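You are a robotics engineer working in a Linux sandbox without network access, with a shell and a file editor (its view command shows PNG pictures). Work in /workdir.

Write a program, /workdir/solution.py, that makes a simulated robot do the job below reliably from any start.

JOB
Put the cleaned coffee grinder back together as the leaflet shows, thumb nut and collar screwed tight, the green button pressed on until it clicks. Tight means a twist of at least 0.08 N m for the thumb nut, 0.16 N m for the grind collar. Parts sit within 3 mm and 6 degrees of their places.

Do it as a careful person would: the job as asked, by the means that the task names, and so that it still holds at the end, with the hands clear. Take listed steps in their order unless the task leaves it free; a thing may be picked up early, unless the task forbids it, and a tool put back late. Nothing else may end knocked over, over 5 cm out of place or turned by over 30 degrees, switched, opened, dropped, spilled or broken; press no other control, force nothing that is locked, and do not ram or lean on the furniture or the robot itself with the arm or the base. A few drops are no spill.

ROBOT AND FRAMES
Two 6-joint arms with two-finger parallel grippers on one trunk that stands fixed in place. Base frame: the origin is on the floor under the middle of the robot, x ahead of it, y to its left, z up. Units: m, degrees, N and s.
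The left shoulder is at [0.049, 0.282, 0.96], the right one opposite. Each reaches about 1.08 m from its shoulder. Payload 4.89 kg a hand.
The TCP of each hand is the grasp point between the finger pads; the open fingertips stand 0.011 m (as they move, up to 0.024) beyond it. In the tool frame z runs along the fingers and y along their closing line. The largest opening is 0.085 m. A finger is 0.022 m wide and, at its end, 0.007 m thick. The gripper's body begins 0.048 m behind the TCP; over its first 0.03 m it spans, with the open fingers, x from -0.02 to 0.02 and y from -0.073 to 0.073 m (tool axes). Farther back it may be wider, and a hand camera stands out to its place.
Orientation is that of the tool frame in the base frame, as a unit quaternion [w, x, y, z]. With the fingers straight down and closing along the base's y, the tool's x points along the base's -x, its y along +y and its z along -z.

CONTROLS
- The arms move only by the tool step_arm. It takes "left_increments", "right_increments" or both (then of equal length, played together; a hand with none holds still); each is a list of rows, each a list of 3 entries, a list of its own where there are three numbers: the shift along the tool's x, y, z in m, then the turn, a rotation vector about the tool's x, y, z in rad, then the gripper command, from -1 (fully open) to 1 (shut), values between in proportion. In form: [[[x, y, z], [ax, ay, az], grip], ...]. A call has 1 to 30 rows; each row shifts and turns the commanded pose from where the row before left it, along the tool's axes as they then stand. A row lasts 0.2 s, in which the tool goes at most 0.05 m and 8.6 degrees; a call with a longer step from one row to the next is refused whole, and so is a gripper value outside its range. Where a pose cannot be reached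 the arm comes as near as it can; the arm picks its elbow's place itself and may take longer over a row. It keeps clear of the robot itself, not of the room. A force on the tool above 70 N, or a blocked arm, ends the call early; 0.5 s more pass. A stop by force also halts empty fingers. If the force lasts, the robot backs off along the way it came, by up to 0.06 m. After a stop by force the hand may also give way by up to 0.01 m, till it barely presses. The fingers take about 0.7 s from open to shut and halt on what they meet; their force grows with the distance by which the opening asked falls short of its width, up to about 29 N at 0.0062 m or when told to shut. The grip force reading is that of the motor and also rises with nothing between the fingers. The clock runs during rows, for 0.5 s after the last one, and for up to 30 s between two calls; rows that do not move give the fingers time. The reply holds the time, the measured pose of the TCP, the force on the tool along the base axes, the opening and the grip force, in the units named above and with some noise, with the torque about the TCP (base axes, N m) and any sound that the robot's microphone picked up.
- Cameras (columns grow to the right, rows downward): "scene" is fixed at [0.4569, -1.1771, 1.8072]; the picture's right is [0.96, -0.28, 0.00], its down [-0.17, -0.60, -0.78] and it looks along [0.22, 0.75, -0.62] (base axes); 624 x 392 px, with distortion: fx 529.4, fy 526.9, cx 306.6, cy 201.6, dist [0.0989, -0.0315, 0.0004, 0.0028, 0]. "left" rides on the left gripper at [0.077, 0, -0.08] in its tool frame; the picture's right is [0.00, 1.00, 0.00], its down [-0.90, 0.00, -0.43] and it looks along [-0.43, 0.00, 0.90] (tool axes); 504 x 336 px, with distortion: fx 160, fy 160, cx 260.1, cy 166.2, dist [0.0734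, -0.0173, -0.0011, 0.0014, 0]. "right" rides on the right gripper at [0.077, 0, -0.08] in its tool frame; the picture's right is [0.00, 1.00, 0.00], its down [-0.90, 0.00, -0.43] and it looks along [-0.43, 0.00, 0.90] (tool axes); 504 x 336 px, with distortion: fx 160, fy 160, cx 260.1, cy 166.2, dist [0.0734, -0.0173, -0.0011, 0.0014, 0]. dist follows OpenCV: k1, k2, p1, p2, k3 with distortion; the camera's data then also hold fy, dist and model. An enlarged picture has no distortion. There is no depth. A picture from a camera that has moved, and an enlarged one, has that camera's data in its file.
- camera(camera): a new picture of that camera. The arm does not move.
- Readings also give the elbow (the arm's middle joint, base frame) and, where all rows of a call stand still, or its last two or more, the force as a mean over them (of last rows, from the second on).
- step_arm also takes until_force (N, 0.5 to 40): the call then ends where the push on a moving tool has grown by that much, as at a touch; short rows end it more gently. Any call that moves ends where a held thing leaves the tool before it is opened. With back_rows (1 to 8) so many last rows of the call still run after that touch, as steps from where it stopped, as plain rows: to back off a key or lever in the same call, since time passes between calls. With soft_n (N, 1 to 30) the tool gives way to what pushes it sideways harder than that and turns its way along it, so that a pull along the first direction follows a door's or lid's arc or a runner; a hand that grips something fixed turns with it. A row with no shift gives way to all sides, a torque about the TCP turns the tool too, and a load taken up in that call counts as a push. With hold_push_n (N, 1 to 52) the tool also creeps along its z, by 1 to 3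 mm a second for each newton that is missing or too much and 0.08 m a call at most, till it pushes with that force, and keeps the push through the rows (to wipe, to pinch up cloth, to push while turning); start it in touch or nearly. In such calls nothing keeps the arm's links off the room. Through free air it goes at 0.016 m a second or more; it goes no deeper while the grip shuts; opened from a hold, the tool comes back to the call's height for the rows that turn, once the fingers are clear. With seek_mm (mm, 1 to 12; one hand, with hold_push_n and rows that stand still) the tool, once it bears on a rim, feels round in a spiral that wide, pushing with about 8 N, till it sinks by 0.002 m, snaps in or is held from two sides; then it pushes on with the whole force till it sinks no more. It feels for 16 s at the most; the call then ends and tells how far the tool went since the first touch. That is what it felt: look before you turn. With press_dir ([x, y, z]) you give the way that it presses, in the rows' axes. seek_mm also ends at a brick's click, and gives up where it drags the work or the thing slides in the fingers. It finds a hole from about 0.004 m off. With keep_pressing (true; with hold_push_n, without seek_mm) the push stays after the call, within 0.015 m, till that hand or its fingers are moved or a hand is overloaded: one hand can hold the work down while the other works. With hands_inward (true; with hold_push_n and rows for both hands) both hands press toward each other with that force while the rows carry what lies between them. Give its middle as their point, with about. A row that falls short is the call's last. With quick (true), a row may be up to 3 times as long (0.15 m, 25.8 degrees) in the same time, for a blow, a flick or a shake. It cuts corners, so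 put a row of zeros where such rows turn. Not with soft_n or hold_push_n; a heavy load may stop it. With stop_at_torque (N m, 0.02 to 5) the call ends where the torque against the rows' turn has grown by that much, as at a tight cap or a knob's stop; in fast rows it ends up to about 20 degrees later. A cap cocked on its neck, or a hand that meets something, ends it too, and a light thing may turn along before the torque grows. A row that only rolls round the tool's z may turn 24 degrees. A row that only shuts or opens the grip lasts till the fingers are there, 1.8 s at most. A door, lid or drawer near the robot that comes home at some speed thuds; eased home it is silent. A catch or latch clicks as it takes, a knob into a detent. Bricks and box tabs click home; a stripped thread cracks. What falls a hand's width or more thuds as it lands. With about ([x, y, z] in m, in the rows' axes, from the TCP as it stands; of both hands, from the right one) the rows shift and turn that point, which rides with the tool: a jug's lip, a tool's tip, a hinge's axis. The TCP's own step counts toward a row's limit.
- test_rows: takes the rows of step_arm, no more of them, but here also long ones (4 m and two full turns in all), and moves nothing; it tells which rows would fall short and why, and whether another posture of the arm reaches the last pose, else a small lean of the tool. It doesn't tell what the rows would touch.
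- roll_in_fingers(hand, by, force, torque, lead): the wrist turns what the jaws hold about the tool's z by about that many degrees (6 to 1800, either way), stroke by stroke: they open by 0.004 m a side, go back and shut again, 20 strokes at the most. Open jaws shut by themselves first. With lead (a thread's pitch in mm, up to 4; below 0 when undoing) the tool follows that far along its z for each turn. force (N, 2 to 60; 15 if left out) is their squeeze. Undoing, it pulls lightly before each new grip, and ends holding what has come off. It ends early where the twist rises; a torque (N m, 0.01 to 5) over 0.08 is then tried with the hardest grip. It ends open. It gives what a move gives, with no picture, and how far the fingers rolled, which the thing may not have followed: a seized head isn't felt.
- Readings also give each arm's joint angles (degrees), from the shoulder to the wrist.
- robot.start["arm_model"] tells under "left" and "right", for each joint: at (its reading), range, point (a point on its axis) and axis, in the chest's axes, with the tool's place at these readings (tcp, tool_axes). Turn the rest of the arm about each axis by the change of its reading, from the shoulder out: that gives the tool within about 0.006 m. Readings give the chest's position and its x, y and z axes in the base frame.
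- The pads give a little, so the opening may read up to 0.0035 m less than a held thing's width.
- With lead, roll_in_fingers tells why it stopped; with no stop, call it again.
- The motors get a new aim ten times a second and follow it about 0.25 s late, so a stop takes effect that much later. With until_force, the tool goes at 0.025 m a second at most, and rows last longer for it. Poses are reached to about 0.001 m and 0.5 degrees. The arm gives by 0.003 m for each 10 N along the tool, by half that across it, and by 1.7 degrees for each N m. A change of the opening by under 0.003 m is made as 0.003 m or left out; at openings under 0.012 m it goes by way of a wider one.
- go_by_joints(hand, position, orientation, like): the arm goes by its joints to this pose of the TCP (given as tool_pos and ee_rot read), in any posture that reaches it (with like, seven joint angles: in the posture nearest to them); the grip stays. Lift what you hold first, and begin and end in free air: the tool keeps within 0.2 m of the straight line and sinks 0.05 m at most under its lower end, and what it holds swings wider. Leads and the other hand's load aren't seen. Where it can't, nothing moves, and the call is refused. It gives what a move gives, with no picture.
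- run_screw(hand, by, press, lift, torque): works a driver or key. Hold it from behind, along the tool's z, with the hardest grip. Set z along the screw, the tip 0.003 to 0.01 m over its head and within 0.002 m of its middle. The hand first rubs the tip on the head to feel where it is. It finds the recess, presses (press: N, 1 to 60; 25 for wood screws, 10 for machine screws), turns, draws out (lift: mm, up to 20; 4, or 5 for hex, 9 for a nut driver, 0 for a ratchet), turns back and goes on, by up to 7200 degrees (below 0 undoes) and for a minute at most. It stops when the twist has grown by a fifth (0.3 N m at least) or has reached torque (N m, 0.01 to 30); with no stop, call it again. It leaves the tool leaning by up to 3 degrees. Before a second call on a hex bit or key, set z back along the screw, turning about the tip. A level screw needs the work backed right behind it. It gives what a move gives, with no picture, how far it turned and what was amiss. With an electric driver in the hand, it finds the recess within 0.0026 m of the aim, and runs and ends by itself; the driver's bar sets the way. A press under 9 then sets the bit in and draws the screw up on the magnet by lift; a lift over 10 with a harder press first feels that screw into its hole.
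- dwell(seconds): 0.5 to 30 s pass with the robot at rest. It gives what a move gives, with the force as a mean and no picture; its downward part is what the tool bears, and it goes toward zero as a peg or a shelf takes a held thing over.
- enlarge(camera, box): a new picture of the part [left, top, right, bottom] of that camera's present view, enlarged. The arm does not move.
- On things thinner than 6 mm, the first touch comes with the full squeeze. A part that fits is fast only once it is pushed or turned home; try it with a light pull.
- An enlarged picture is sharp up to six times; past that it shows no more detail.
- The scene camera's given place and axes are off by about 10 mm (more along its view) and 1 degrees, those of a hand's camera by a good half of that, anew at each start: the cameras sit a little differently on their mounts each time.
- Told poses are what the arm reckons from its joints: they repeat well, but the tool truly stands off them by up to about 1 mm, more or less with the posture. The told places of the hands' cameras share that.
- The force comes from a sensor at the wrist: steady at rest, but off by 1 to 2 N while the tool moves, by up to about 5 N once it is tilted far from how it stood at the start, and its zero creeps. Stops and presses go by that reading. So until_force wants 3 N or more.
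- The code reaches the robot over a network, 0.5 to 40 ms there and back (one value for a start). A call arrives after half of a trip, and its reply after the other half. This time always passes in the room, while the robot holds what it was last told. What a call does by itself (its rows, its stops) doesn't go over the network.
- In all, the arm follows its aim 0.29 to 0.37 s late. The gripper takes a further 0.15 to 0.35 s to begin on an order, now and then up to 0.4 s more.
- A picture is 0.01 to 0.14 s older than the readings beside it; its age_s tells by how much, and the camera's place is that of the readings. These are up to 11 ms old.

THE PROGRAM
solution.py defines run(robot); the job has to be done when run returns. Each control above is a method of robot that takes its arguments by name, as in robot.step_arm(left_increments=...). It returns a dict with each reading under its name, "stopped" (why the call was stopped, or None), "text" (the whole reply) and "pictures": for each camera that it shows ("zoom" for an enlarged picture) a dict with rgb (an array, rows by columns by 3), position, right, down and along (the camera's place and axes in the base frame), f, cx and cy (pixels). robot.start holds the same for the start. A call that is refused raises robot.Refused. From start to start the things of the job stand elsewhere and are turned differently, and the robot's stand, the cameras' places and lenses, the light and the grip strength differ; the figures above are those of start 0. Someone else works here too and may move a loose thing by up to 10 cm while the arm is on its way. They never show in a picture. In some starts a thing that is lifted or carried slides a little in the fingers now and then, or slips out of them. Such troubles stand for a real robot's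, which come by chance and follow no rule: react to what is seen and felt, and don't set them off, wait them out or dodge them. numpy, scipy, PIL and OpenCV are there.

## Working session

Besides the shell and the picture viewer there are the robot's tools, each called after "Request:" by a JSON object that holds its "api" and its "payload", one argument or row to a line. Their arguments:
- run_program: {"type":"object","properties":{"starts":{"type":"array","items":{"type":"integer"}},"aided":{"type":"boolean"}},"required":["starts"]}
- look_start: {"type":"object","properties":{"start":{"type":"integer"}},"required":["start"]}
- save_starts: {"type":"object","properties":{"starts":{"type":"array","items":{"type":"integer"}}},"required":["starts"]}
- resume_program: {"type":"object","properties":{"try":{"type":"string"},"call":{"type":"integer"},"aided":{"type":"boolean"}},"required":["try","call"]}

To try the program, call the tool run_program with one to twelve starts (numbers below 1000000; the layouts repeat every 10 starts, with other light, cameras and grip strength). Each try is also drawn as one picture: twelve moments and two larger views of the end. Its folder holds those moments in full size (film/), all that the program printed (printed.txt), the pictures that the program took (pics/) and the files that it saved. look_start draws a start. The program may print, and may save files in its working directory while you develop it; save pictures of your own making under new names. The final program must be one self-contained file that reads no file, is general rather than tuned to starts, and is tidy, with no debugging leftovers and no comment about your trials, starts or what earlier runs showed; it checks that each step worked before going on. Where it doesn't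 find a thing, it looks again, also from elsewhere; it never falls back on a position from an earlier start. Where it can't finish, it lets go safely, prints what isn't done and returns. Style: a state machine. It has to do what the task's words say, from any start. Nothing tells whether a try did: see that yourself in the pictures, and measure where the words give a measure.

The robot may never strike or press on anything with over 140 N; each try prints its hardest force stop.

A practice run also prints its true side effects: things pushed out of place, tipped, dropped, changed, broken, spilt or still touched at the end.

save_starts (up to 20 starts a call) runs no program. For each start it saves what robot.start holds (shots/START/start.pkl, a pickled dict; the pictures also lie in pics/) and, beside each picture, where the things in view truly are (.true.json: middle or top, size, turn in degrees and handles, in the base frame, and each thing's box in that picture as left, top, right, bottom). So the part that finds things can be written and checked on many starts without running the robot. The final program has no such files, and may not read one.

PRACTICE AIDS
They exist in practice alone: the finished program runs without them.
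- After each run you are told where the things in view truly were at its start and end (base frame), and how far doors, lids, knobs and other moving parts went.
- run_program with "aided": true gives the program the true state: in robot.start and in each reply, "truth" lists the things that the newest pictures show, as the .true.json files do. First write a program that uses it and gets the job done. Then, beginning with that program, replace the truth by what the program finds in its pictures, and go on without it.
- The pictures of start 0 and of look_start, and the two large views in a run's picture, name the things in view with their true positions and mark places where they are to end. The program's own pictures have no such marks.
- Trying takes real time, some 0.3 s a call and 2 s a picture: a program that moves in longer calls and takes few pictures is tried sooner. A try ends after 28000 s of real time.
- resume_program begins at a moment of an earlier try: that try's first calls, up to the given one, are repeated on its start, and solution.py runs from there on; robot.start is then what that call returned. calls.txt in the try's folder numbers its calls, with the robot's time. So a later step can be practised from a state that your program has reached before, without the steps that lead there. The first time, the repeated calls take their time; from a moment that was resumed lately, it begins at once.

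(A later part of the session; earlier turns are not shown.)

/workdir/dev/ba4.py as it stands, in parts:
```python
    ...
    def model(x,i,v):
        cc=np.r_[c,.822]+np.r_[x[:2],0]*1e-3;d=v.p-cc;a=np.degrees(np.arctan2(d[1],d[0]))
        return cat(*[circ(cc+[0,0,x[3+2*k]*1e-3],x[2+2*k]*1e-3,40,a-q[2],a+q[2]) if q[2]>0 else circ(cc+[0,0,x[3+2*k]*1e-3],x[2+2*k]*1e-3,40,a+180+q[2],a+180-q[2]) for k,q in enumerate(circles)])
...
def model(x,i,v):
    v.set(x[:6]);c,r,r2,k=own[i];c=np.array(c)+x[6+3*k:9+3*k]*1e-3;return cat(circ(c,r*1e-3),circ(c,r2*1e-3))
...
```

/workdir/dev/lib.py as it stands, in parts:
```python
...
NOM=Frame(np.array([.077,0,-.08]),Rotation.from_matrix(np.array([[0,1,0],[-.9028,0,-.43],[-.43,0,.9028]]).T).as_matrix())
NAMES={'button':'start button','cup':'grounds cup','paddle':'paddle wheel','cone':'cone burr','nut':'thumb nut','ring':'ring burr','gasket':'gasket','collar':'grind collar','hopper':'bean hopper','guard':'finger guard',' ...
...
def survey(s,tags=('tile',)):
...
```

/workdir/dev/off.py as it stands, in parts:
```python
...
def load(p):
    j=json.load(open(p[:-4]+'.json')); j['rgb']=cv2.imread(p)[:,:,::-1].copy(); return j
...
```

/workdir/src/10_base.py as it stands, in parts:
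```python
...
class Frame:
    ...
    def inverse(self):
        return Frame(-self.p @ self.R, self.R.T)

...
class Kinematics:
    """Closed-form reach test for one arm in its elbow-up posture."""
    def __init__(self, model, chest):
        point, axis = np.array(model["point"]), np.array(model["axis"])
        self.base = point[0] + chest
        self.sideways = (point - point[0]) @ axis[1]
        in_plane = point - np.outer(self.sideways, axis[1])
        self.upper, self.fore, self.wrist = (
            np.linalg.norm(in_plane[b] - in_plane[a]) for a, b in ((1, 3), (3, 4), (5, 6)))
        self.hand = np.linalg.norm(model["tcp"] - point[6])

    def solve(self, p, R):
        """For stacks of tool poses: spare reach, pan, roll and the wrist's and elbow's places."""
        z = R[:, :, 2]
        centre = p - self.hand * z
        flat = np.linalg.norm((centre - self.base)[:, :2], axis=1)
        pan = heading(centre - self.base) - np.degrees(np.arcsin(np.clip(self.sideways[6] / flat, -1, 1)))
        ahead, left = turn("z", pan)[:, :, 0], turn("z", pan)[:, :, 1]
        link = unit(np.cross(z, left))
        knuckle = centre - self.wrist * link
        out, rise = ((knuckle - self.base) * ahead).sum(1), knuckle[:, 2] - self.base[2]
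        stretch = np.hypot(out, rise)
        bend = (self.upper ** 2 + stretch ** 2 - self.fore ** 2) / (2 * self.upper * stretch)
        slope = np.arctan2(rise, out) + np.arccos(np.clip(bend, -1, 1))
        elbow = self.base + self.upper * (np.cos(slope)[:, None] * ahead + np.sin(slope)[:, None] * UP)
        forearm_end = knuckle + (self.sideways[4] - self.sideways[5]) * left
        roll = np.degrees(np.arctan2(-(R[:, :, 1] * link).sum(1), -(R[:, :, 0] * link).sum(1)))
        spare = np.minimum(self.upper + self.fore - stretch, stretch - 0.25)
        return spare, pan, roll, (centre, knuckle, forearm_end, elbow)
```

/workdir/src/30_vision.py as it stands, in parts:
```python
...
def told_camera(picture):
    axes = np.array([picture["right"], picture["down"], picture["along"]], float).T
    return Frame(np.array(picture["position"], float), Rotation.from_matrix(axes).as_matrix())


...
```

```bash
cd /workdir; cat dev/lib.py dev/base.py dev/collect.py dev/t_find.py dev/mont.py; ls runs runs/* | head -80; ls keep/003; ls shots/0 shots/0/*
```

```text
import glob,sys,os,pickle,time
exec(''.join(open(f).read() for f in sorted(glob.glob('/workdir/src/*.py'))))
sys.path.insert(0,'/workdir/dev')
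from mont import mont
np.set_printoptions(precision=2,suppress=True,linewidth=190)
NOM=Frame(np.array([.077,0,-.08]),Rotation.from_matrix(np.array([[0,1,0],[-.9028,0,-.43],[-.43,0,.9028]]).T).as_matrix())
NAMES={'button':'start button','cup':'grounds cup','paddle':'paddle wheel','cone':'cone burr','nut':'thumb nut','ring':'ring burr','gasket':'gasket','collar':'grind collar','hopper':'bean hopper','guard':'finger guard','lid':'hopper lid'}
def draw(v,P,s=2,g=.6,col=(0,255,0)):
    a=(255*(np.clip(v.image[:,:,::-1],0,255)/255.)**g).astype(np.uint8);a=cv2.resize(a,None,fx=s,fy=s,interpolation=cv2.INTER_CUBIC)
    for u in v.project(P) if len(P) else []: cv2.circle(a,tuple(np.round((np.clip(u,-99,9999)+.5)*s-.5).astype(int).tolist()),1,col,-1)
    return a
def survey(s,tags=('tile',)):
    D,T,S=pickle.load(open(f'/workdir/keep/s{s}.pkl','rb'));M=pickle.load(open('/workdir/keep/mounts.pkl','rb'));V=[]
    for d in D:
        h=d[1]
        if d[0] in tags:
            tool=Frame(np.array(d[3][h+'_tool_pos']),told_camera(d[2]).R@NOM.R.T)
            v=View(d[2],tool@Frame(*M[s,h]),[hand_solid(tool,.085)]);v.hand=h;v.tag=d[0];V.append(v)
    tr={k:Frame(np.r_[T[n]['centre'][:2],.822],turn('z',T[n]['yaw'])) for k,n in NAMES.items()}
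    b=T['grinder body'];R=turn('z',b['yaw']-90);tr['body']=Frame(np.r_[b['centre'][:2],.822]-.04*R[:,0],R)
    b=T['leaflet'];tr['leaflet']=Frame(np.r_[b['centre'][:2],.822],turn('z',b['yaw']-90))
    return V,tr,S
import numpy as np, cv2, pickle
from scipy.spatial.transform import Rotation as Rot
def Rq(q): return Rot.from_quat([q[1],q[2],q[3],q[0]]).as_matrix()
def down(yaw=0.0,pitch=0.0):
    return Rot.from_euler('z',yaw,degrees=True).as_matrix()@Rot.from_euler('y',-pitch,degrees=True).as_matrix()@np.diag([-1.,1,-1])
class Arm:
    def __init__(s,robot,hand):
        s.r=robot;s.h=hand;s.g=-1.;s.upd(robot.start); s.cp=s.p.copy(); s.cR=s.R.copy()
    def upd(s,o):
        s.o=o;s.p=np.array(o[s.h+'_tool_pos']);s.R=Rq(o[s.h+'_ee_rot']); return o
    def step(s,rows,**k):
        o=s.r.step_arm(**{s.h+'_increments':rows},**k); s.upd(o)
        if o['stopped']: print('STOP',o['stopped'])
        return o
    def go(s,p,R=None,v=0.04,g=None,hold=0,**k):
        p=np.array(p,float)
        if R is None:R=s.R
        if g is not None: s.g=g
        rv=Rot.from_matrix(s.R.T@R).as_rotvec()
        n=int(max(1,np.ceil(np.linalg.norm(p-s.p)/v),np.ceil(np.degrees(np.linalg.norm(rv))/8)))
        rows=[];Rc=s.R.copy()
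        for i in range(n):
            rows.append([(Rc.T@(p-s.p)/n).tolist(),(rv/n).tolist(),s.g]);Rc=Rc@Rot.from_rotvec(rv/n).as_matrix()
        rows+=[[[0,0,0],[0,0,0],s.g]]*hold
        for i in range(0,len(rows),30): o=s.step(rows[i:i+30],**k)
        return o
def proj(pic,P):
    d=np.array(P)-pic['position']; x=d@pic['right']/(d@pic['along']); y=d@pic['down']/(d@pic['along'])
    k=pic.get('dist',np.zeros(5)); r=x*x+y*y; s=1+k[0]*r+k[1]*r*r
    return np.array([pic['cx']+pic['f']*x*s,pic['cy']+pic['f']*y*s]), d@pic['along']
def campic(A,robot):
    p=dict(robot.start['pictures'][A.h])
    p['position']=A.p+A.R@np.array([.077,0,-.08]);p['right']=A.R[:,1];p['down']=A.R@np.array([-.9028,0,-.43]);p['along']=A.R@np.array([-.43,0,.9028])
    return p
def zoom(A,robot,P,rad):
    u,z=proj(campic(A,robot),P); h=max(28,160*rad/z); w=h*1.5
    try: return robot.enlarge(camera=A.h,box=[float(u[0]-w),float(u[1]-h),float(u[0]+w),float(u[1]+h)])
    except robot.Refused as e: print('refused',e)
def run(robot):
    T={t['name']:t for t in robot.start['truth']}
    A={'right':Arm(robot,'right'),'left':Arm(robot,'left')}
    D=[];TT=dict(T)
    def rec(tag,a,o):
        if o is None: return
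        for t in o['truth']: TT[t['name']]=t
        p=list(o['pictures'].values())[0]
        D.append((tag,a.h,p,{k:v for k,v in a.o.items() if k not in('pictures','truth','text')},list(o.keys())))
    def zoomc(a,P,rad):
        u,z=proj(campic(a,robot),P); h=min(168,max(28,160*rad/z)); w=h*1.5
        u=np.clip(u,[w,h],[504-w,336-h])
        return robot.enlarge(camera=a.h,box=[float(u[0]-w),float(u[1]-h),float(u[0]+w),float(u[1]+h)])
    b=np.array(T['grinder body']['centre'])
    for h,s in (('left',1),('right',-1)):
        a=A[h];a.go([.72,b[1]+s*.28,1.19],down(0,15),hold=2)
    for h,s in (('left',1),('right',-1)):
        a=A[h]
        for k in (-1,1): rec('finger',a,zoomc(a,a.p+a.R@[0,k*.046,-.008],.024))
        for x in (.68,.93):
            for k in (-1,1): rec('tile',a,zoomc(a,[x,a.p[1]+k*.17,.84],.15))
        rec('full',a,robot.camera(camera=h))
        rec('body',a,zoomc(a,b,.15))
    print(D[-1][4],TT.get('leaflet'))
    pickle.dump((D,TT,robot.start),open('data.pkl','wb'))
from lib import *
S_={p.name:[[],[]] for p in LEAFLET_ORDER}
for s in range(10):
    V,tr,S=survey(s,('tile','full','body'));t=time.time()
    near=spot_red_housing([View(p,told_camera(p)) for p in S['pictures'].values()],.822)
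    G,q=find_grinder([v for v in V if v.tag=='body'],near);t1=time.time()
    for v in V: v.blockers.append(Solid(G,GRINDER_BOXES,GRINDER_TUBES))
    full=[v for v in V if v.tag=='full'];L=find_leaflet(full,G);t2=time.time()
    for v in V: v.blockers.append(leaflet_solid(L))
    W=find_wall(full,G);t3=time.time()
    print(s,(near-tr['body'].p)[:2]/MM,(G.p-tr['body'].p)/MM,round(wrap(G.yaw-tr['body'].yaw),1),round(q,2),'leaf',tr['leaflet'].into(L.p)[:2]/MM,round(wrap(L.yaw-tr['leaflet'].yaw),1),'wall',W.p[:2],round(W.yaw),W.into(tr['leaflet'].p)[:1],np.diff([t,t1,t2,t3]))
    places=grid(np.arange(.45,1.15,.002),G.p[1]+span(.75,.002),[.822])
    for k,p in zip(NAMES,LEAFLET_ORDER):
        good=[0];bad=[0]
        for v in V:
            if v.tag=='tile':
                for sc,f in sightings(v,p,places,.002): (good if np.linalg.norm(f.p-tr[k].p)<.005 else bad if np.linalg.norm(f.p-tr[k].p)>.03 else []).append(sc)
        S_[p.name][0].append(max(good));S_[p.name][1].append(max(bad))
print(time.time()-t3)
for k,v in S_.items(): print(k,np.array(v[0]),np.array(v[1]))
import sys,cv2,numpy as np,os
def mont(files,out,cols=3,gamma=0.6,size=(504,336)):
    ims=[]
    for p in files:
        im=cv2.imread(p) if isinstance(p,str) else p
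        s=min(size[0]/im.shape[1],size[1]/im.shape[0])
        im=cv2.resize(im,None,fx=s,fy=s,interpolation=cv2.INTER_AREA if s<1 else cv2.INTER_CUBIC)[:size[1],:size[0]]
        im=(255*(im/255.)**gamma).astype(np.uint8)
        c=np.zeros((size[1],size[0],3),np.uint8);c[:im.shape[0],:im.shape[1]]=im
        if isinstance(p,str): cv2.putText(c,os.path.basename(p)[:-4],(3,12),0,.4,(0,255,255),1)
        ims.append(c)
    while len(ims)%cols: ims.append(ims[0]*0)
    cv2.imwrite(out,np.vstack([np.hstack(ims[i:i+cols]) for i in range(0,len(ims),cols)]))
if __name__=='__main__':
    w=int(os.environ.get('W',504))
    mont(sys.argv[3:],sys.argv[1],int(sys.argv[2]),float(os.environ.get('G',.6)),(w,int(os.environ.get('H',w*2//3))))
runs:
002_start0
003_start1
004_start1
005_start0
005_start1
005_start2
005_start3
005_start4
005_start5
005_start6
005_start7
005_start8
005_start9

runs/002_start0:
calls.txt
film.png
printed.txt
solution.py

runs/003_start1:
calls.txt
film
film.png
pics
printed.txt
solution.py

runs/004_start1:
calls.txt
data.pkl
film
film.png
pics
printed.txt
solution.py

runs/005_start0:
calls.txt
data.pkl
film
film.png
pics
printed.txt
solution.py

runs/005_start1:
calls.txt
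data.pkl
film
film.png
pics
printed.txt
solution.py

runs/005_start2:
calls.txt
data.pkl
film
film.png
pics
printed.txt
solution.py

runs/005_start3:
calls.txt
data.pkl
film
film.png
pics
printed.txt
solution.py

runs/005_start4:
calls.txt
data.pkl
film
film.png
pics
000_left.json
000_left.png
000_right.json
000_right.png
000_scene.json
000_scene.png
004_zoom.json
004_zoom.png
007_zoom.json
007_zoom.png
009_zoom.json
009_zoom.png
014_zoom.json
014_zoom.png
016_zoom.json
016_zoom.png
019_zoom.json
019_zoom.png
023_zoom.json
023_zoom.png
026_zoom.json
026_zoom.png
028_zoom.json
028_zoom.png
033_zoom.json
033_zoom.png
035_zoom.json
035_zoom.png
038_zoom.json
038_zoom.png
043_zoom.json
043_zoom.png
045_zoom.json
045_zoom.png
047_zoom.json
047_zoom.png
052_zoom.json
052_zoom.png
054_zoom.json
054_zoom.png
056_zoom.json
056_zoom.png
061_zoom.json
061_zoom.png
063_zoom.json
063_zoom.png
065_zoom.json
065_zoom.png
070_zoom.json
070_zoom.png
072_zoom.json
072_zoom.png
074_zoom.json
074_zoom.png
082_zoom.json
082_zoom.png
084_zoom.json
084_zoom.png
086_zoom.json
086_zoom.png
091_zoom.json
091_zoom.png
093_zoom.json
093_zoom.png
096_zoom.json
096_zoom.png
100_zoom.json
100_zoom.png
103_zoom.json
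103_zoom.png
105_zoom.json
105_zoom.png
109_right.json
109_right.png
111_zoom.json
111_zoom.png
113_zoom.json
113_zoom.png
115_zoom.json
115_zoom.png
118_right.json
118_right.png
119_zoom.json
119_zoom.png
121_right.json
121_right.png
122_zoom.json
122_zoom.png
123_zoom.json
123_zoom.png
shots/0/start.pkl

shots/0:
pics
start.pkl

shots/0/pics:
000_left.json
000_left.png
000_left.true.json
000_right.json
000_right.png
000_right.true.json
000_scene.json
000_scene.png
000_scene.true.json
```

View /workdir/start0/pics/000_scene.png

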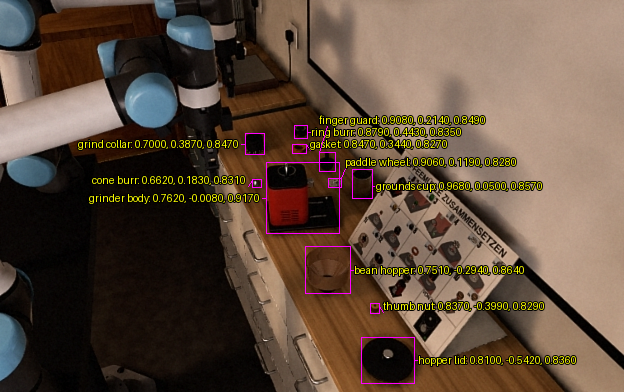

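```bash
cd /workdir; ls pics; ls runs/003_start1 runs/004_start1/pics | head -30; cat runs/003_start1/solution.py | sed -n 35,100p; ls /tmp/*.png 2>/dev/null | head -30
```

```text
runs/003_start1:
calls.txt
film
film.png
pics
printed.txt
solution.py

runs/004_start1/pics:
000_left.json
000_left.png
000_right.json
000_right.png
000_scene.json
000_scene.png
003_zoom.json
003_zoom.png
004_zoom.json
004_zoom.png
007_zoom.json
007_zoom.png
008_zoom.json
008_zoom.png
010_zoom.json
010_zoom.png
011_zoom.json
011_zoom.png
014_zoom.json
014_zoom.png
015_zoom.json
def zoom(A,robot,P,rad):
    u,z=proj(campic(A,robot),P); h=max(28,160*rad/z); w=h*1.5
    try: return robot.enlarge(camera=A.h,box=[float(u[0]-w),float(u[1]-h),float(u[0]+w),float(u[1]+h)])
    except robot.Refused as e: print('refused',e)
def run(robot):
    T={t['name']:t for t in robot.start['truth']}
    R=Arm(robot,'right');L=Arm(robot,'left')
    print(robot.start['truth'])
    b=np.array(T['grinder body']['centre'])
    for n in ['cone burr','start button','paddle wheel','ring burr','gasket','grind collar','finger guard','grounds cup']:
        c=np.array(T[n]['centre']); top=T[n]['foot_top_z'][1]
        L.go([L.p[0],L.p[1],1.06],down(0,0))
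        L.go([c[0],c[1],1.06],down(0,0))
        L.go([c[0],c[1],max(top+0.03,0.92)],down(0,0))
        o=zoom(L,robot,c,max(T[n]['size'])*.75); print(n,o and o['text'])
        L.go([c[0]+.07,c[1],max(top+0.03,0.92)],down(0,0))
        zoom(L,robot,c,max(T[n]['size'])*.75)
        L.go([c[0]-.04,c[1],0.92],down(0,25))
        zoom(L,robot,c,max(T[n]['size'])*.75)
    L.go([L.p[0],L.p[1],1.1],down(0,0))
    L.go([.6,.35,1.1],down(0,0))
    for n in ['bean hopper','thumb nut','hopper lid']:
        c=np.array(T[n]['centre']); top=T[n]['foot_top_z'][1]
        R.go([R.p[0],R.p[1],1.06],down(0,0))
        R.go([c[0],c[1],1.06],down(0,0))
        R.go([c[0],c[1],0.94],down(0,0))
        o=zoom(R,robot,c,max(T[n]['size'])*.75); print(n,o and o['text'])
        R.go([c[0]+.07,c[1],0.94],down(0,0))
        zoom(R,robot,c,max(T[n]['size'])*.75)
        R.go([c[0]-.1,c[1],0.94],down(0,35))
        zoom(R,robot,c,max(T[n]['size'])*.75)
    R.go([R.p[0],R.p[1],1.1],down(0,0))
    s=b+[.04,0,.08]
    R.go([s[0],s[1],1.1],down(0,0))
    robot.camera(camera='right')
    R.go([s[0],s[1],1.04],down(0,0))
    zoom(R,robot,s,.035)
    R.go([s[0]+.06,s[1],1.04],down(0,0))
    zoom(R,robot,s,.035)
    R.go([s[0]-.05,s[1],1.04],down(0,30))
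    zoom(R,robot,s,.035)
    R.go([s[0]-.18,s[1],0.98],down(0,20))
    robot.camera(camera='right')
    zoom(R,robot,b,.15)
    R.go([b[0]-.08,s[1]-.05,0.90],down(0,10))
    robot.camera(camera='right')
    zoom(R,robot,[b[0]-.08,b[1]-.05,.84],.02)
    zoom(R,robot,[b[0]-.05,b[1],.84],.06)
/tmp/m.png
```

```bash
cd /workdir/dev; python3 -c "
from lib import *
for s in range(10):
    V,tr,S=survey(s,())
    G=tr['body']
    print(s,'G',G.p[:2],round(G.yaw),'L',tr['leaflet'].p[:2],round(tr['leaflet'].yaw),' '.join(f'{k}({v.p[0]:.2f},{v.p[1]:.2f})' for k,v in tr.items() if k in NAMES))
print(S.keys()); print(S['arm_model']); print(S['truth'][:3])
"
```

```text
0 G [ 0.72 -0.  ] -9 L [ 0.97 -0.35] -173 button(0.76,0.16) cup(0.97,0.05) paddle(0.91,0.12) cone(0.66,0.18) nut(0.84,-0.40) ring(0.88,0.44) gasket(0.85,0.34) collar(0.70,0.39) hopper(0.75,-0.29) guard(0.91,0.21) lid(0.81,-0.54)
1 G [ 0.83 -0.06] 178 L [ 0.9  -0.41] 176 button(0.86,0.32) cup(0.96,0.10) paddle(0.82,0.12) cone(0.68,0.21) nut(0.77,-0.37) ring(0.74,0.42) gasket(0.90,0.20) collar(0.77,0.29) hopper(0.73,-0.26) guard(1.00,0.20) lid(0.70,-0.48)
2 G [ 0.86 -0.05] 175 L [ 0.89 -0.4 ] 170 button(0.90,0.18) cup(1.00,0.22) paddle(0.73,0.10) cone(0.81,0.07) nut(0.75,-0.36) ring(0.88,0.09) gasket(0.99,0.01) collar(0.82,0.23) hopper(0.71,-0.20) guard(0.75,0.32) lid(0.64,-0.53)
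3 G [ 0.78 -0.11] 172 L [ 0.86 -0.49] 173 button(0.73,0.17) cup(0.91,0.33) paddle(0.94,-0.12) cone(0.80,0.03) nut(0.63,-0.38) ring(0.92,0.20) gasket(0.77,0.26) collar(0.65,0.10) hopper(0.67,-0.28) guard(0.94,0.08) lid(0.62,-0.62)
4 G [0.83 0.21] -172 L [ 0.99 -0.09] -167 button(0.78,0.49) cup(0.68,0.44) paddle(0.98,0.25) cone(0.73,0.58) nut(0.86,-0.21) ring(0.60,0.58) gasket(0.64,0.33) collar(0.85,0.36) hopper(0.74,0.01) guard(0.73,0.34) lid(0.77,-0.13)
5 G [ 0.76 -0.24] -8 L [ 0.85 -0.61] 166 button(0.85,-0.03) cup(0.91,-0.10) paddle(0.84,0.03) cone(0.81,0.22) nut(0.66,-0.20) ring(0.82,-0.09) gasket(1.01,-0.00) collar(0.98,0.19) hopper(0.68,-0.46) guard(0.73,0.15) lid(0.63,-0.64)
6 G [0.83 0.08] -156 L [ 0.95 -0.28] -173 button(0.65,0.01) cup(0.85,0.29) paddle(0.97,0.02) cone(0.97,0.30) nut(0.67,-0.09) ring(0.74,0.37) gasket(0.83,0.42) collar(0.97,0.15) hopper(0.73,-0.19) guard(0.92,0.44) lid(0.77,-0.51)
7 G [ 0.86 -0.09] -171 L [ 1.   -0.41] -170 button(0.72,0.17) cup(0.96,0.13) paddle(0.74,0.24) cone(0.71,0.01) nut(0.82,-0.40) ring(0.78,0.11) gasket(1.00,0.00) collar(0.75,0.35) hopper(0.76,-0.27) guard(0.90,0.34) lid(0.84,-0.60)
8 G [0.77 0.14] 6 L [ 0.99 -0.19] -176 button(0.95,0.39) cup(1.02,0.26) paddle(0.74,0.37) cone(0.72,0.49) nut(0.78,-0.14) ring(0.86,0.34) gasket(0.81,0.59) collar(0.80,0.48) hopper(0.77,-0.04) guard(0.76,0.27) lid(0.75,-0.26)
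9 G [0.83 0.05] -31 L [ 0.91 -0.31] -180 button(0.66,0.10) cup(0.87,0.20) paddle(0.65,0.30) cone(0.72,0.49) nut(0.68,-0.32) ring(0.73,0.24) gasket(0.85,0.30) collar(0.96,0.35) hopper(0.70,-0.19) guard(0.80,0.37) lid(0.70,-0.48)
dict_keys(['stopped', 'text', 'time_s', 'left_tool_pos', 'left_ee_rot', 'left_wrist_force', 'left_wrist_torque', 'left_grip_width', 'left_grasp_force', 'left_joint angles', 'left_elbow', 'right_tool_pos', 'right_ee_rot', 'right_wrist_force', 'right_wrist_torque', 'right_grip_width', 'right_grasp_force', 'right_joint angles', 'right_elbow', 'chest position', 'chest axes', 'truth', 'pictures', 'arm_model'])
{'left': {'at': [3.06, -5.18, 0.0, 81.9, 76.74, 90.0, 3.03], 'range': [[-170.0, 170.0], [-95.0, 112.0], [0.0, 0.0], [2.0, 164.0], [-66.0, 273.0], [-170.0, 170.0], [-175.0, 175.0]], 'point': [[0.06, 0.42, 0.0], [0.0526, 0.2822, 0.0], [0.0526, 0.2822, 0.0], [0.0213, 0.4151, 0.4233], [0.4023, 0.3947, 0.5133], [0.3955, 0.2679, 0.5133], [0.4954, 0.2625, 0.4134]], 'axis': [[0.0, 0.0, -1.0], [0.0533, 0.9986, 0.0], [0.0, 0.0, 0.0], [0.0533, 0.9986, 0.0], [-0.0533, -0.9986, 0.0], [0.9986, -0.0533, 0.0004], [-0.0004, 0.0001, 1.0]], 'slides': [False, False, False, False, False, False, False], 'tcp': [0.4955, 0.2625, 0.2713], 'tool_axes': [[-1.0, 0.0005, -0.0004], [0.0005, 1.0, -0.0001], [0.0004, -0.0001, -1.0]]}, 'right': {'at': [17.81, 8.49, 0.0, 83.05, 91.54, 89.97, 17.84], 'range': [[-170.0, 170.0], [-95.0, 112.0], [0.0, 0.0], [2.0, 164.0], [-66.0, 273.0], [-170.0, 170.0], [-175.0, 175.0]], 'point': [[0.06, -0.42, 0.0], [0.0178, -0.2886, 0.0], [0.0178, -0.2886, 0.0], [0.1176, -0.3941, 0.4203], [0.4907, -0.2743, 0.4098], [0.4518, -0.1534, 0.4098], [0.547, -0.1227, 0.3098]], 'axis': [[0.0, 0.0, 1.0], [-0.3059, 0.9521, 0.0], [0.0, 0.0, 0.0], [-0.3059, 0.9521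, 0.0], [0.3059, -0.9521, 0.0], [-0.9521, -0.3059, 0.0], [-0.0001, 0.0005, -1.0]], 'slides': [False, False, False, False, False, False, False], 'tcp': [0.547, -0.1227, 0.1678], 'tool_axes': [[-1.0, 0.0004, 0.0001], [0.0004, 1.0, 0.0005], [-0.0001, 0.0005, -1.0]]}}
[{'name': 'grinder body', 'centre': [0.864, 0.03, 0.917], 'size': [0.14, 0.2, 0.19], 'yaw': 59.0, 'tilt': 0, 'foot_top_z': [0.822, 1.012]}, {'name': 'paddle wheel', 'centre': [0.645, 0.296, 0.828], 'size': [0.042, 0.042, 0.012], 'yaw': -55.0, 'tilt': 0, 'foot_top_z': [0.822, 0.834]}, {'name': 'cone burr', 'centre': [0.717, 0.486, 0.831], 'size': [0.027, 0.027, 0.018], 'yaw': -46.0, 'tilt': 0, 'foot_top_z': [0.822, 0.84]}]
```

```bash
cd /workdir/keep/003; W=336 python3 ../../dev/mont.py /tmp/m.png 5 004_zoom.png 009_zoom.png 014_zoom.png 023_zoom.png 028_zoom.png 033_zoom.png 035_zoom.png 038_zoom.png 043_zoom.png 047_zoom.png 052_zoom.png 054_zoom.png 061_zoom.png 065_zoom.png 082_zoom.png 086_zoom.png 091_zoom.png 100_zoom.png 111_zoom.png 119_zoom.png
```

```text
(no output)
```

View /tmp/m.png

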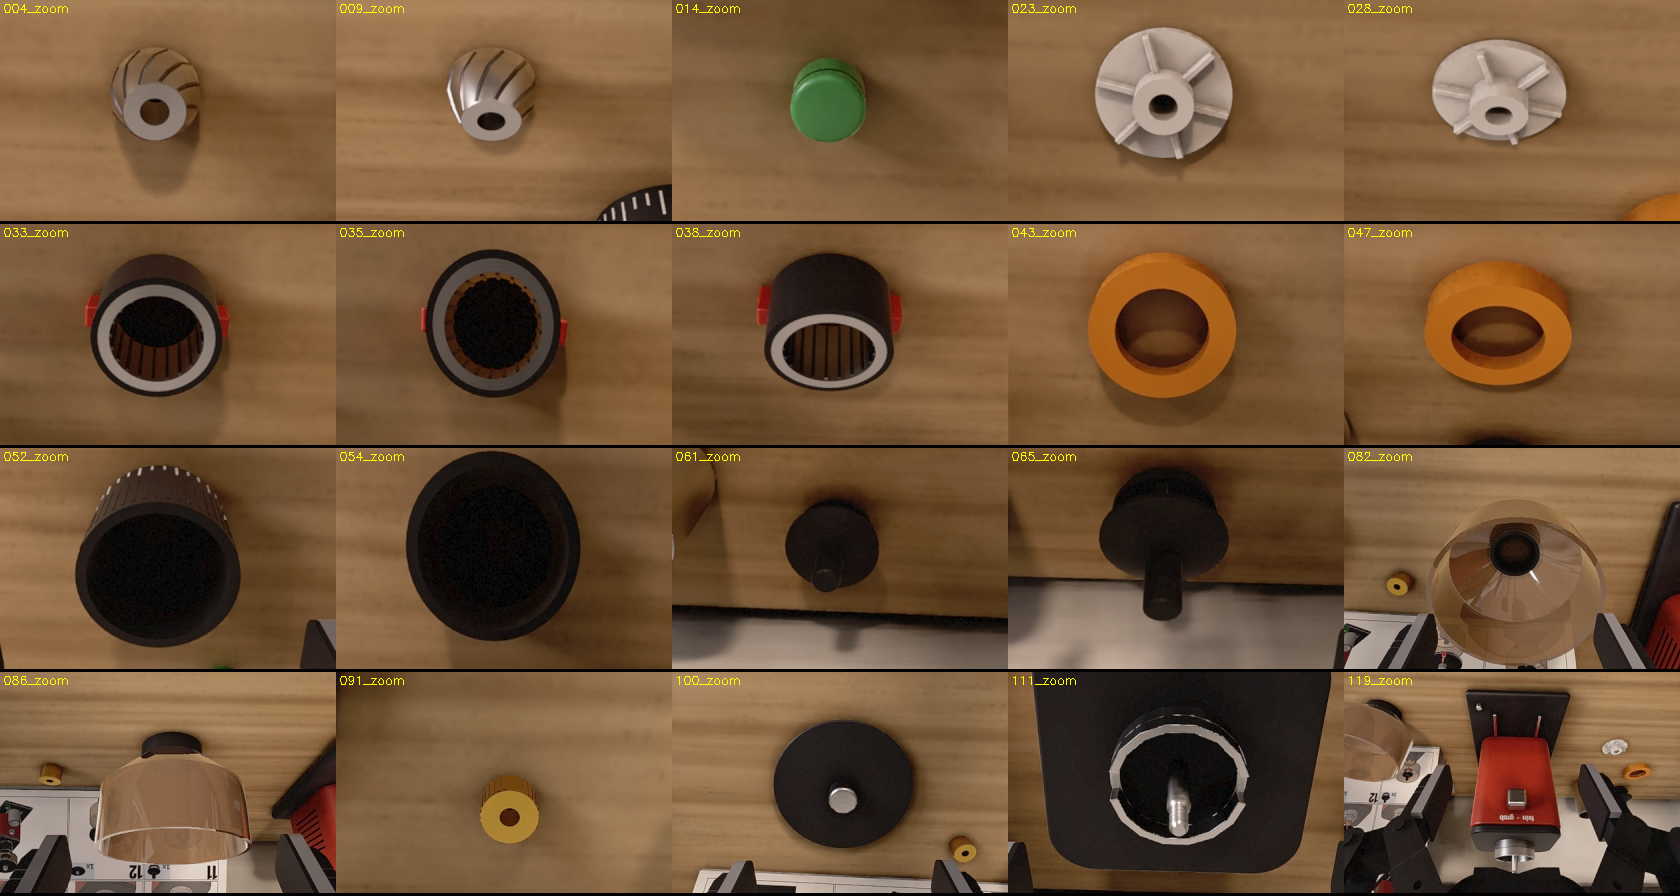

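```bash
cd /workdir; df -h . | tail -1; python3 - <<'E'
import re
s=open('src/10_base.py').read()
old=s[s.index("        in_plane = point"):s.index("    def solve")]
new='''        in_plane = point - np.outer(self.sideways, axis[1])
        self.upper, self.fore = np.linalg.norm(in_plane[[3, 4]] - in_plane[[1, 3]], axis=1)
        self.wrist, self.hand = np.abs(axis[5:] @ (model["tcp"] - point[5]))

'''
open('src/10_base.py','w').write(s.replace(old,new))
E
cd dev; python3 - <<'E'
from lib import *
np.set_printoptions(precision=4)
for s in range(0,20,4):
    S=pickle.load(open(f'/workdir/shots/{s}/start.pkl','rb'))
    for h in ('left','right'):
        q=S[h+'_ee_rot'];T=Frame(np.array(S[h+'_tool_pos']),Rotation.from_quat(q,scalar_first=True).as_matrix())
        n=T.inverse()@told_camera(S['pictures'][h])
        K=Kinematics(S['arm_model'][h],np.array(S['chest position']))
        r=K.solve(T.p[None],T.R[None])
        print(s,h,(n.p-NOM.p)*1e3,np.degrees(Rotation.from_matrix(n.R@NOM.R.T).as_rotvec()),r[0],r[1],r[2],S[h+'_joint angles'][0],S[h+'_joint angles'][6],r[3][3][0]-S[h+'_elbow'],S['chest position'])
print(K.upper,K.fore,K.wrist,K.hand)
import scipy;print(scipy.__version__)
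D,T,S=pickle.load(open('/workdir/keep/s3.pkl','rb'))
for d in D[-3:]: print(d[0],d[4],{k:v for k,v in d[2].items() if k!='rgb'})
print(D[-1][3])
E
head -20 ../runs/003_start1/calls.txt
```

```text
/dev/vda        252G  1.8G   80G   3% /
0 left [0.5 0.2 0.3] [-0.0037 -0.      0.0447] [0.1884] [-4.5687] [4.5687] 4.6 4.6 [0.0004 0.007  0.0001] [-0.0001, -0.0002, 0.9599]
0 right [ 0.1  0.3 -0.9] [-0.0128 -0.0204  0.0691] [0.2123] [6.4948] [-6.4948] 6.5 6.5 [ 0.0003 -0.0076  0.0006] [-0.0001, -0.0002, 0.9599]
4 left [0.8 0.4 0.3] [ 0.0794 -0.0872  0.0871] [0.2557] [19.3447] [-19.3447] -19.3 -19.4 [-0.0027  0.0066  0.0001] [0.0001, -0.0001, 0.96]
4 right [ 0.5  0.1 -1. ] [ 0.0575 -0.0628  0.0643] [0.1793] [34.8059] [-34.8059] 34.8 34.8 [ 0.0041 -0.0057 -0.    ] [0.0001, -0.0001, 0.96]
8 left [0.6 0.1 0.4] [-0.0571 -0.0103 -0.0279] [0.2415] [6.1219] [-6.1219] -6.1 -6.1 [-0.001   0.0065 -0.0003] [0.0001, 0.0, 0.96]
8 right [ 0.1996  0.2544 -0.9   ] [-0.0337  0.0436 -0.0042] [0.199] [14.7829] [-14.6683] 14.8 14.7 [ 0.0008 -0.0073  0.0001] [0.0001, 0.0, 0.96]
12 left [0.8 0.3 0.4] [0.025  0.0436 0.0783] [0.2049] [-14.3684] [14.3684] 14.4 14.4 [ 0.0015  0.007  -0.0004] [-0.0002, -0.0001, 0.9601]
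12 right [ 0.4  0.5 -1. ] [0.0119 0.0769 0.111 ] [0.2131] [9.8664] [-9.8664] 9.9 9.9 [ 0.0009 -0.0067  0.0001] [-0.0002, -0.0001, 0.9601]
16 left [0.4 0.5 0.1] [-0.0592  0.0256  0.0223] [0.2277] [20.0785] [-20.0785] -20.1 -20.1 [-0.0029  0.0062  0.0004] [0.0002, -0.0001, 0.96]
16 right [ 0.2388  0.5    -0.6546] [-0.138   0.0454 -0.0011] [0.2002] [21.8971] [-21.8971] 21.9 21.9 [ 0.0022 -0.0064  0.0001] [0.0002, -0.0001, 0.96]
0.42500951825748823 0.3919768743082843 0.09994500000000002 0.24205835
1.16.1
tile ['stopped', 'text', '3.54 times; it has an f, cx and cy of its own', 'truth', 'pictures'] {'position': array([ 0.6242, -0.3832,  1.2477]), 'right': array([-0.0014,  1.    ,  0.0005]), 'down': array([0.7594, 0.0008, 0.6507]), 'along': array([ 0.6507,  0.0013, -0.7594]), 'f': 566.1, 'cx': 69.6, 'cy': 201.1, 'age_s': 0.047}
full ['stopped', 'text', 'taken', 'truth', 'pictures'] {'position': array([ 0.6242, -0.3832,  1.2477]), 'right': array([-0.0014,  1.    ,  0.0005]), 'down': array([0.7594, 0.0007, 0.6507]), 'along': array([ 0.6507,  0.0013, -0.7594]), 'f': 160.0, 'cx': 260.1, 'cy': 166.2, 'fy': 160.0, 'dist': array([ 0.0734, -0.0173, -0.0011,  0.0014,  0.    ]), 'model': 'radial', 'age_s': 0.024}
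body ['stopped', 'text', '2.34 times; it has an f, cx and cy of its own', 'truth', 'pictures'] {'position': array([ 0.6242, -0.3832,  1.2477]), 'right': array([-0.0014,  1.    ,  0.0005]), 'down': array([0.7594, 0.0007, 0.6506]), 'along': array([ 0.6506,  0.0013, -0.7594]), 'f': 373.8, 'cx': -35.0, 'cy': 315.8, 'age_s': 0.044}
{'stopped': None, 'time_s': 4.4, 'left_tool_pos': [0.7202, 0.1776, 1.1897], 'left_ee_rot': [0.13, -0.001, 0.992, 0.0], 'left_wrist_force': [-0.3, -0.3, -0.3], 'left_mean force': [0.1, -0.31, 0.1], 'left_wrist_torque': [0.04, -0.05, 0.0], 'left_grip_width': 0.0852, 'left_grasp_force': 0.1, 'left_joint angles': [10.1, 19.8, 0.0, 64.5, 99.0, 92.7, 9.9], 'left_elbow': [0.2011, 0.3881, 1.3599], 'right_tool_pos': [0.72, -0.3835, 1.1897], 'right_ee_rot': [0.131, -0.001, 0.991, 0.0], 'right_wrist_force': [1.1, -0.3, 0.1], 'right_mean force': [1.28, -0.27, 0.28], 'right_wrist_torque': [0.03, 0.15, 0.03], 'right_grip_width': 0.0852, 'right_grasp_force': 0.0, 'right_joint angles': [-9.4, 12.9, 0.0, 73.7, 101.5, 87.6, -9.2], 'right_elbow': [0.1549, -0.4291, 1.3741], "right joints allow a turn about the tool's z of": [180.0, -160.0], 'chest position': [0.0002, -0.0001, 0.96], 'chest axes': [[1.0, 0.0, 0.0], [0.0, 1.0, 0.0], [0.0, 0.0, 1.0]]}
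1 1.2 s step_arm
2 2.6 s step_arm
3 4.1 s step_arm
4 4.1 s enlarge
5 5.2 s step_arm
6 5.2 s enlarge
7 7.5 s step_arm
8 7.5 s enlarge
9 8.9 s step_arm
10 11.8 s step_arm
11 13.4 s step_arm
12 13.4 s enlarge
13 14.6 s step_arm
14 14.6 s enlarge
15 16.8 s step_arm
16 16.8 s enlarge
17 18.3 s step_arm
18 19.9 s step_arm
19 21.3 s step_arm
20 21.3 s enlarge
```

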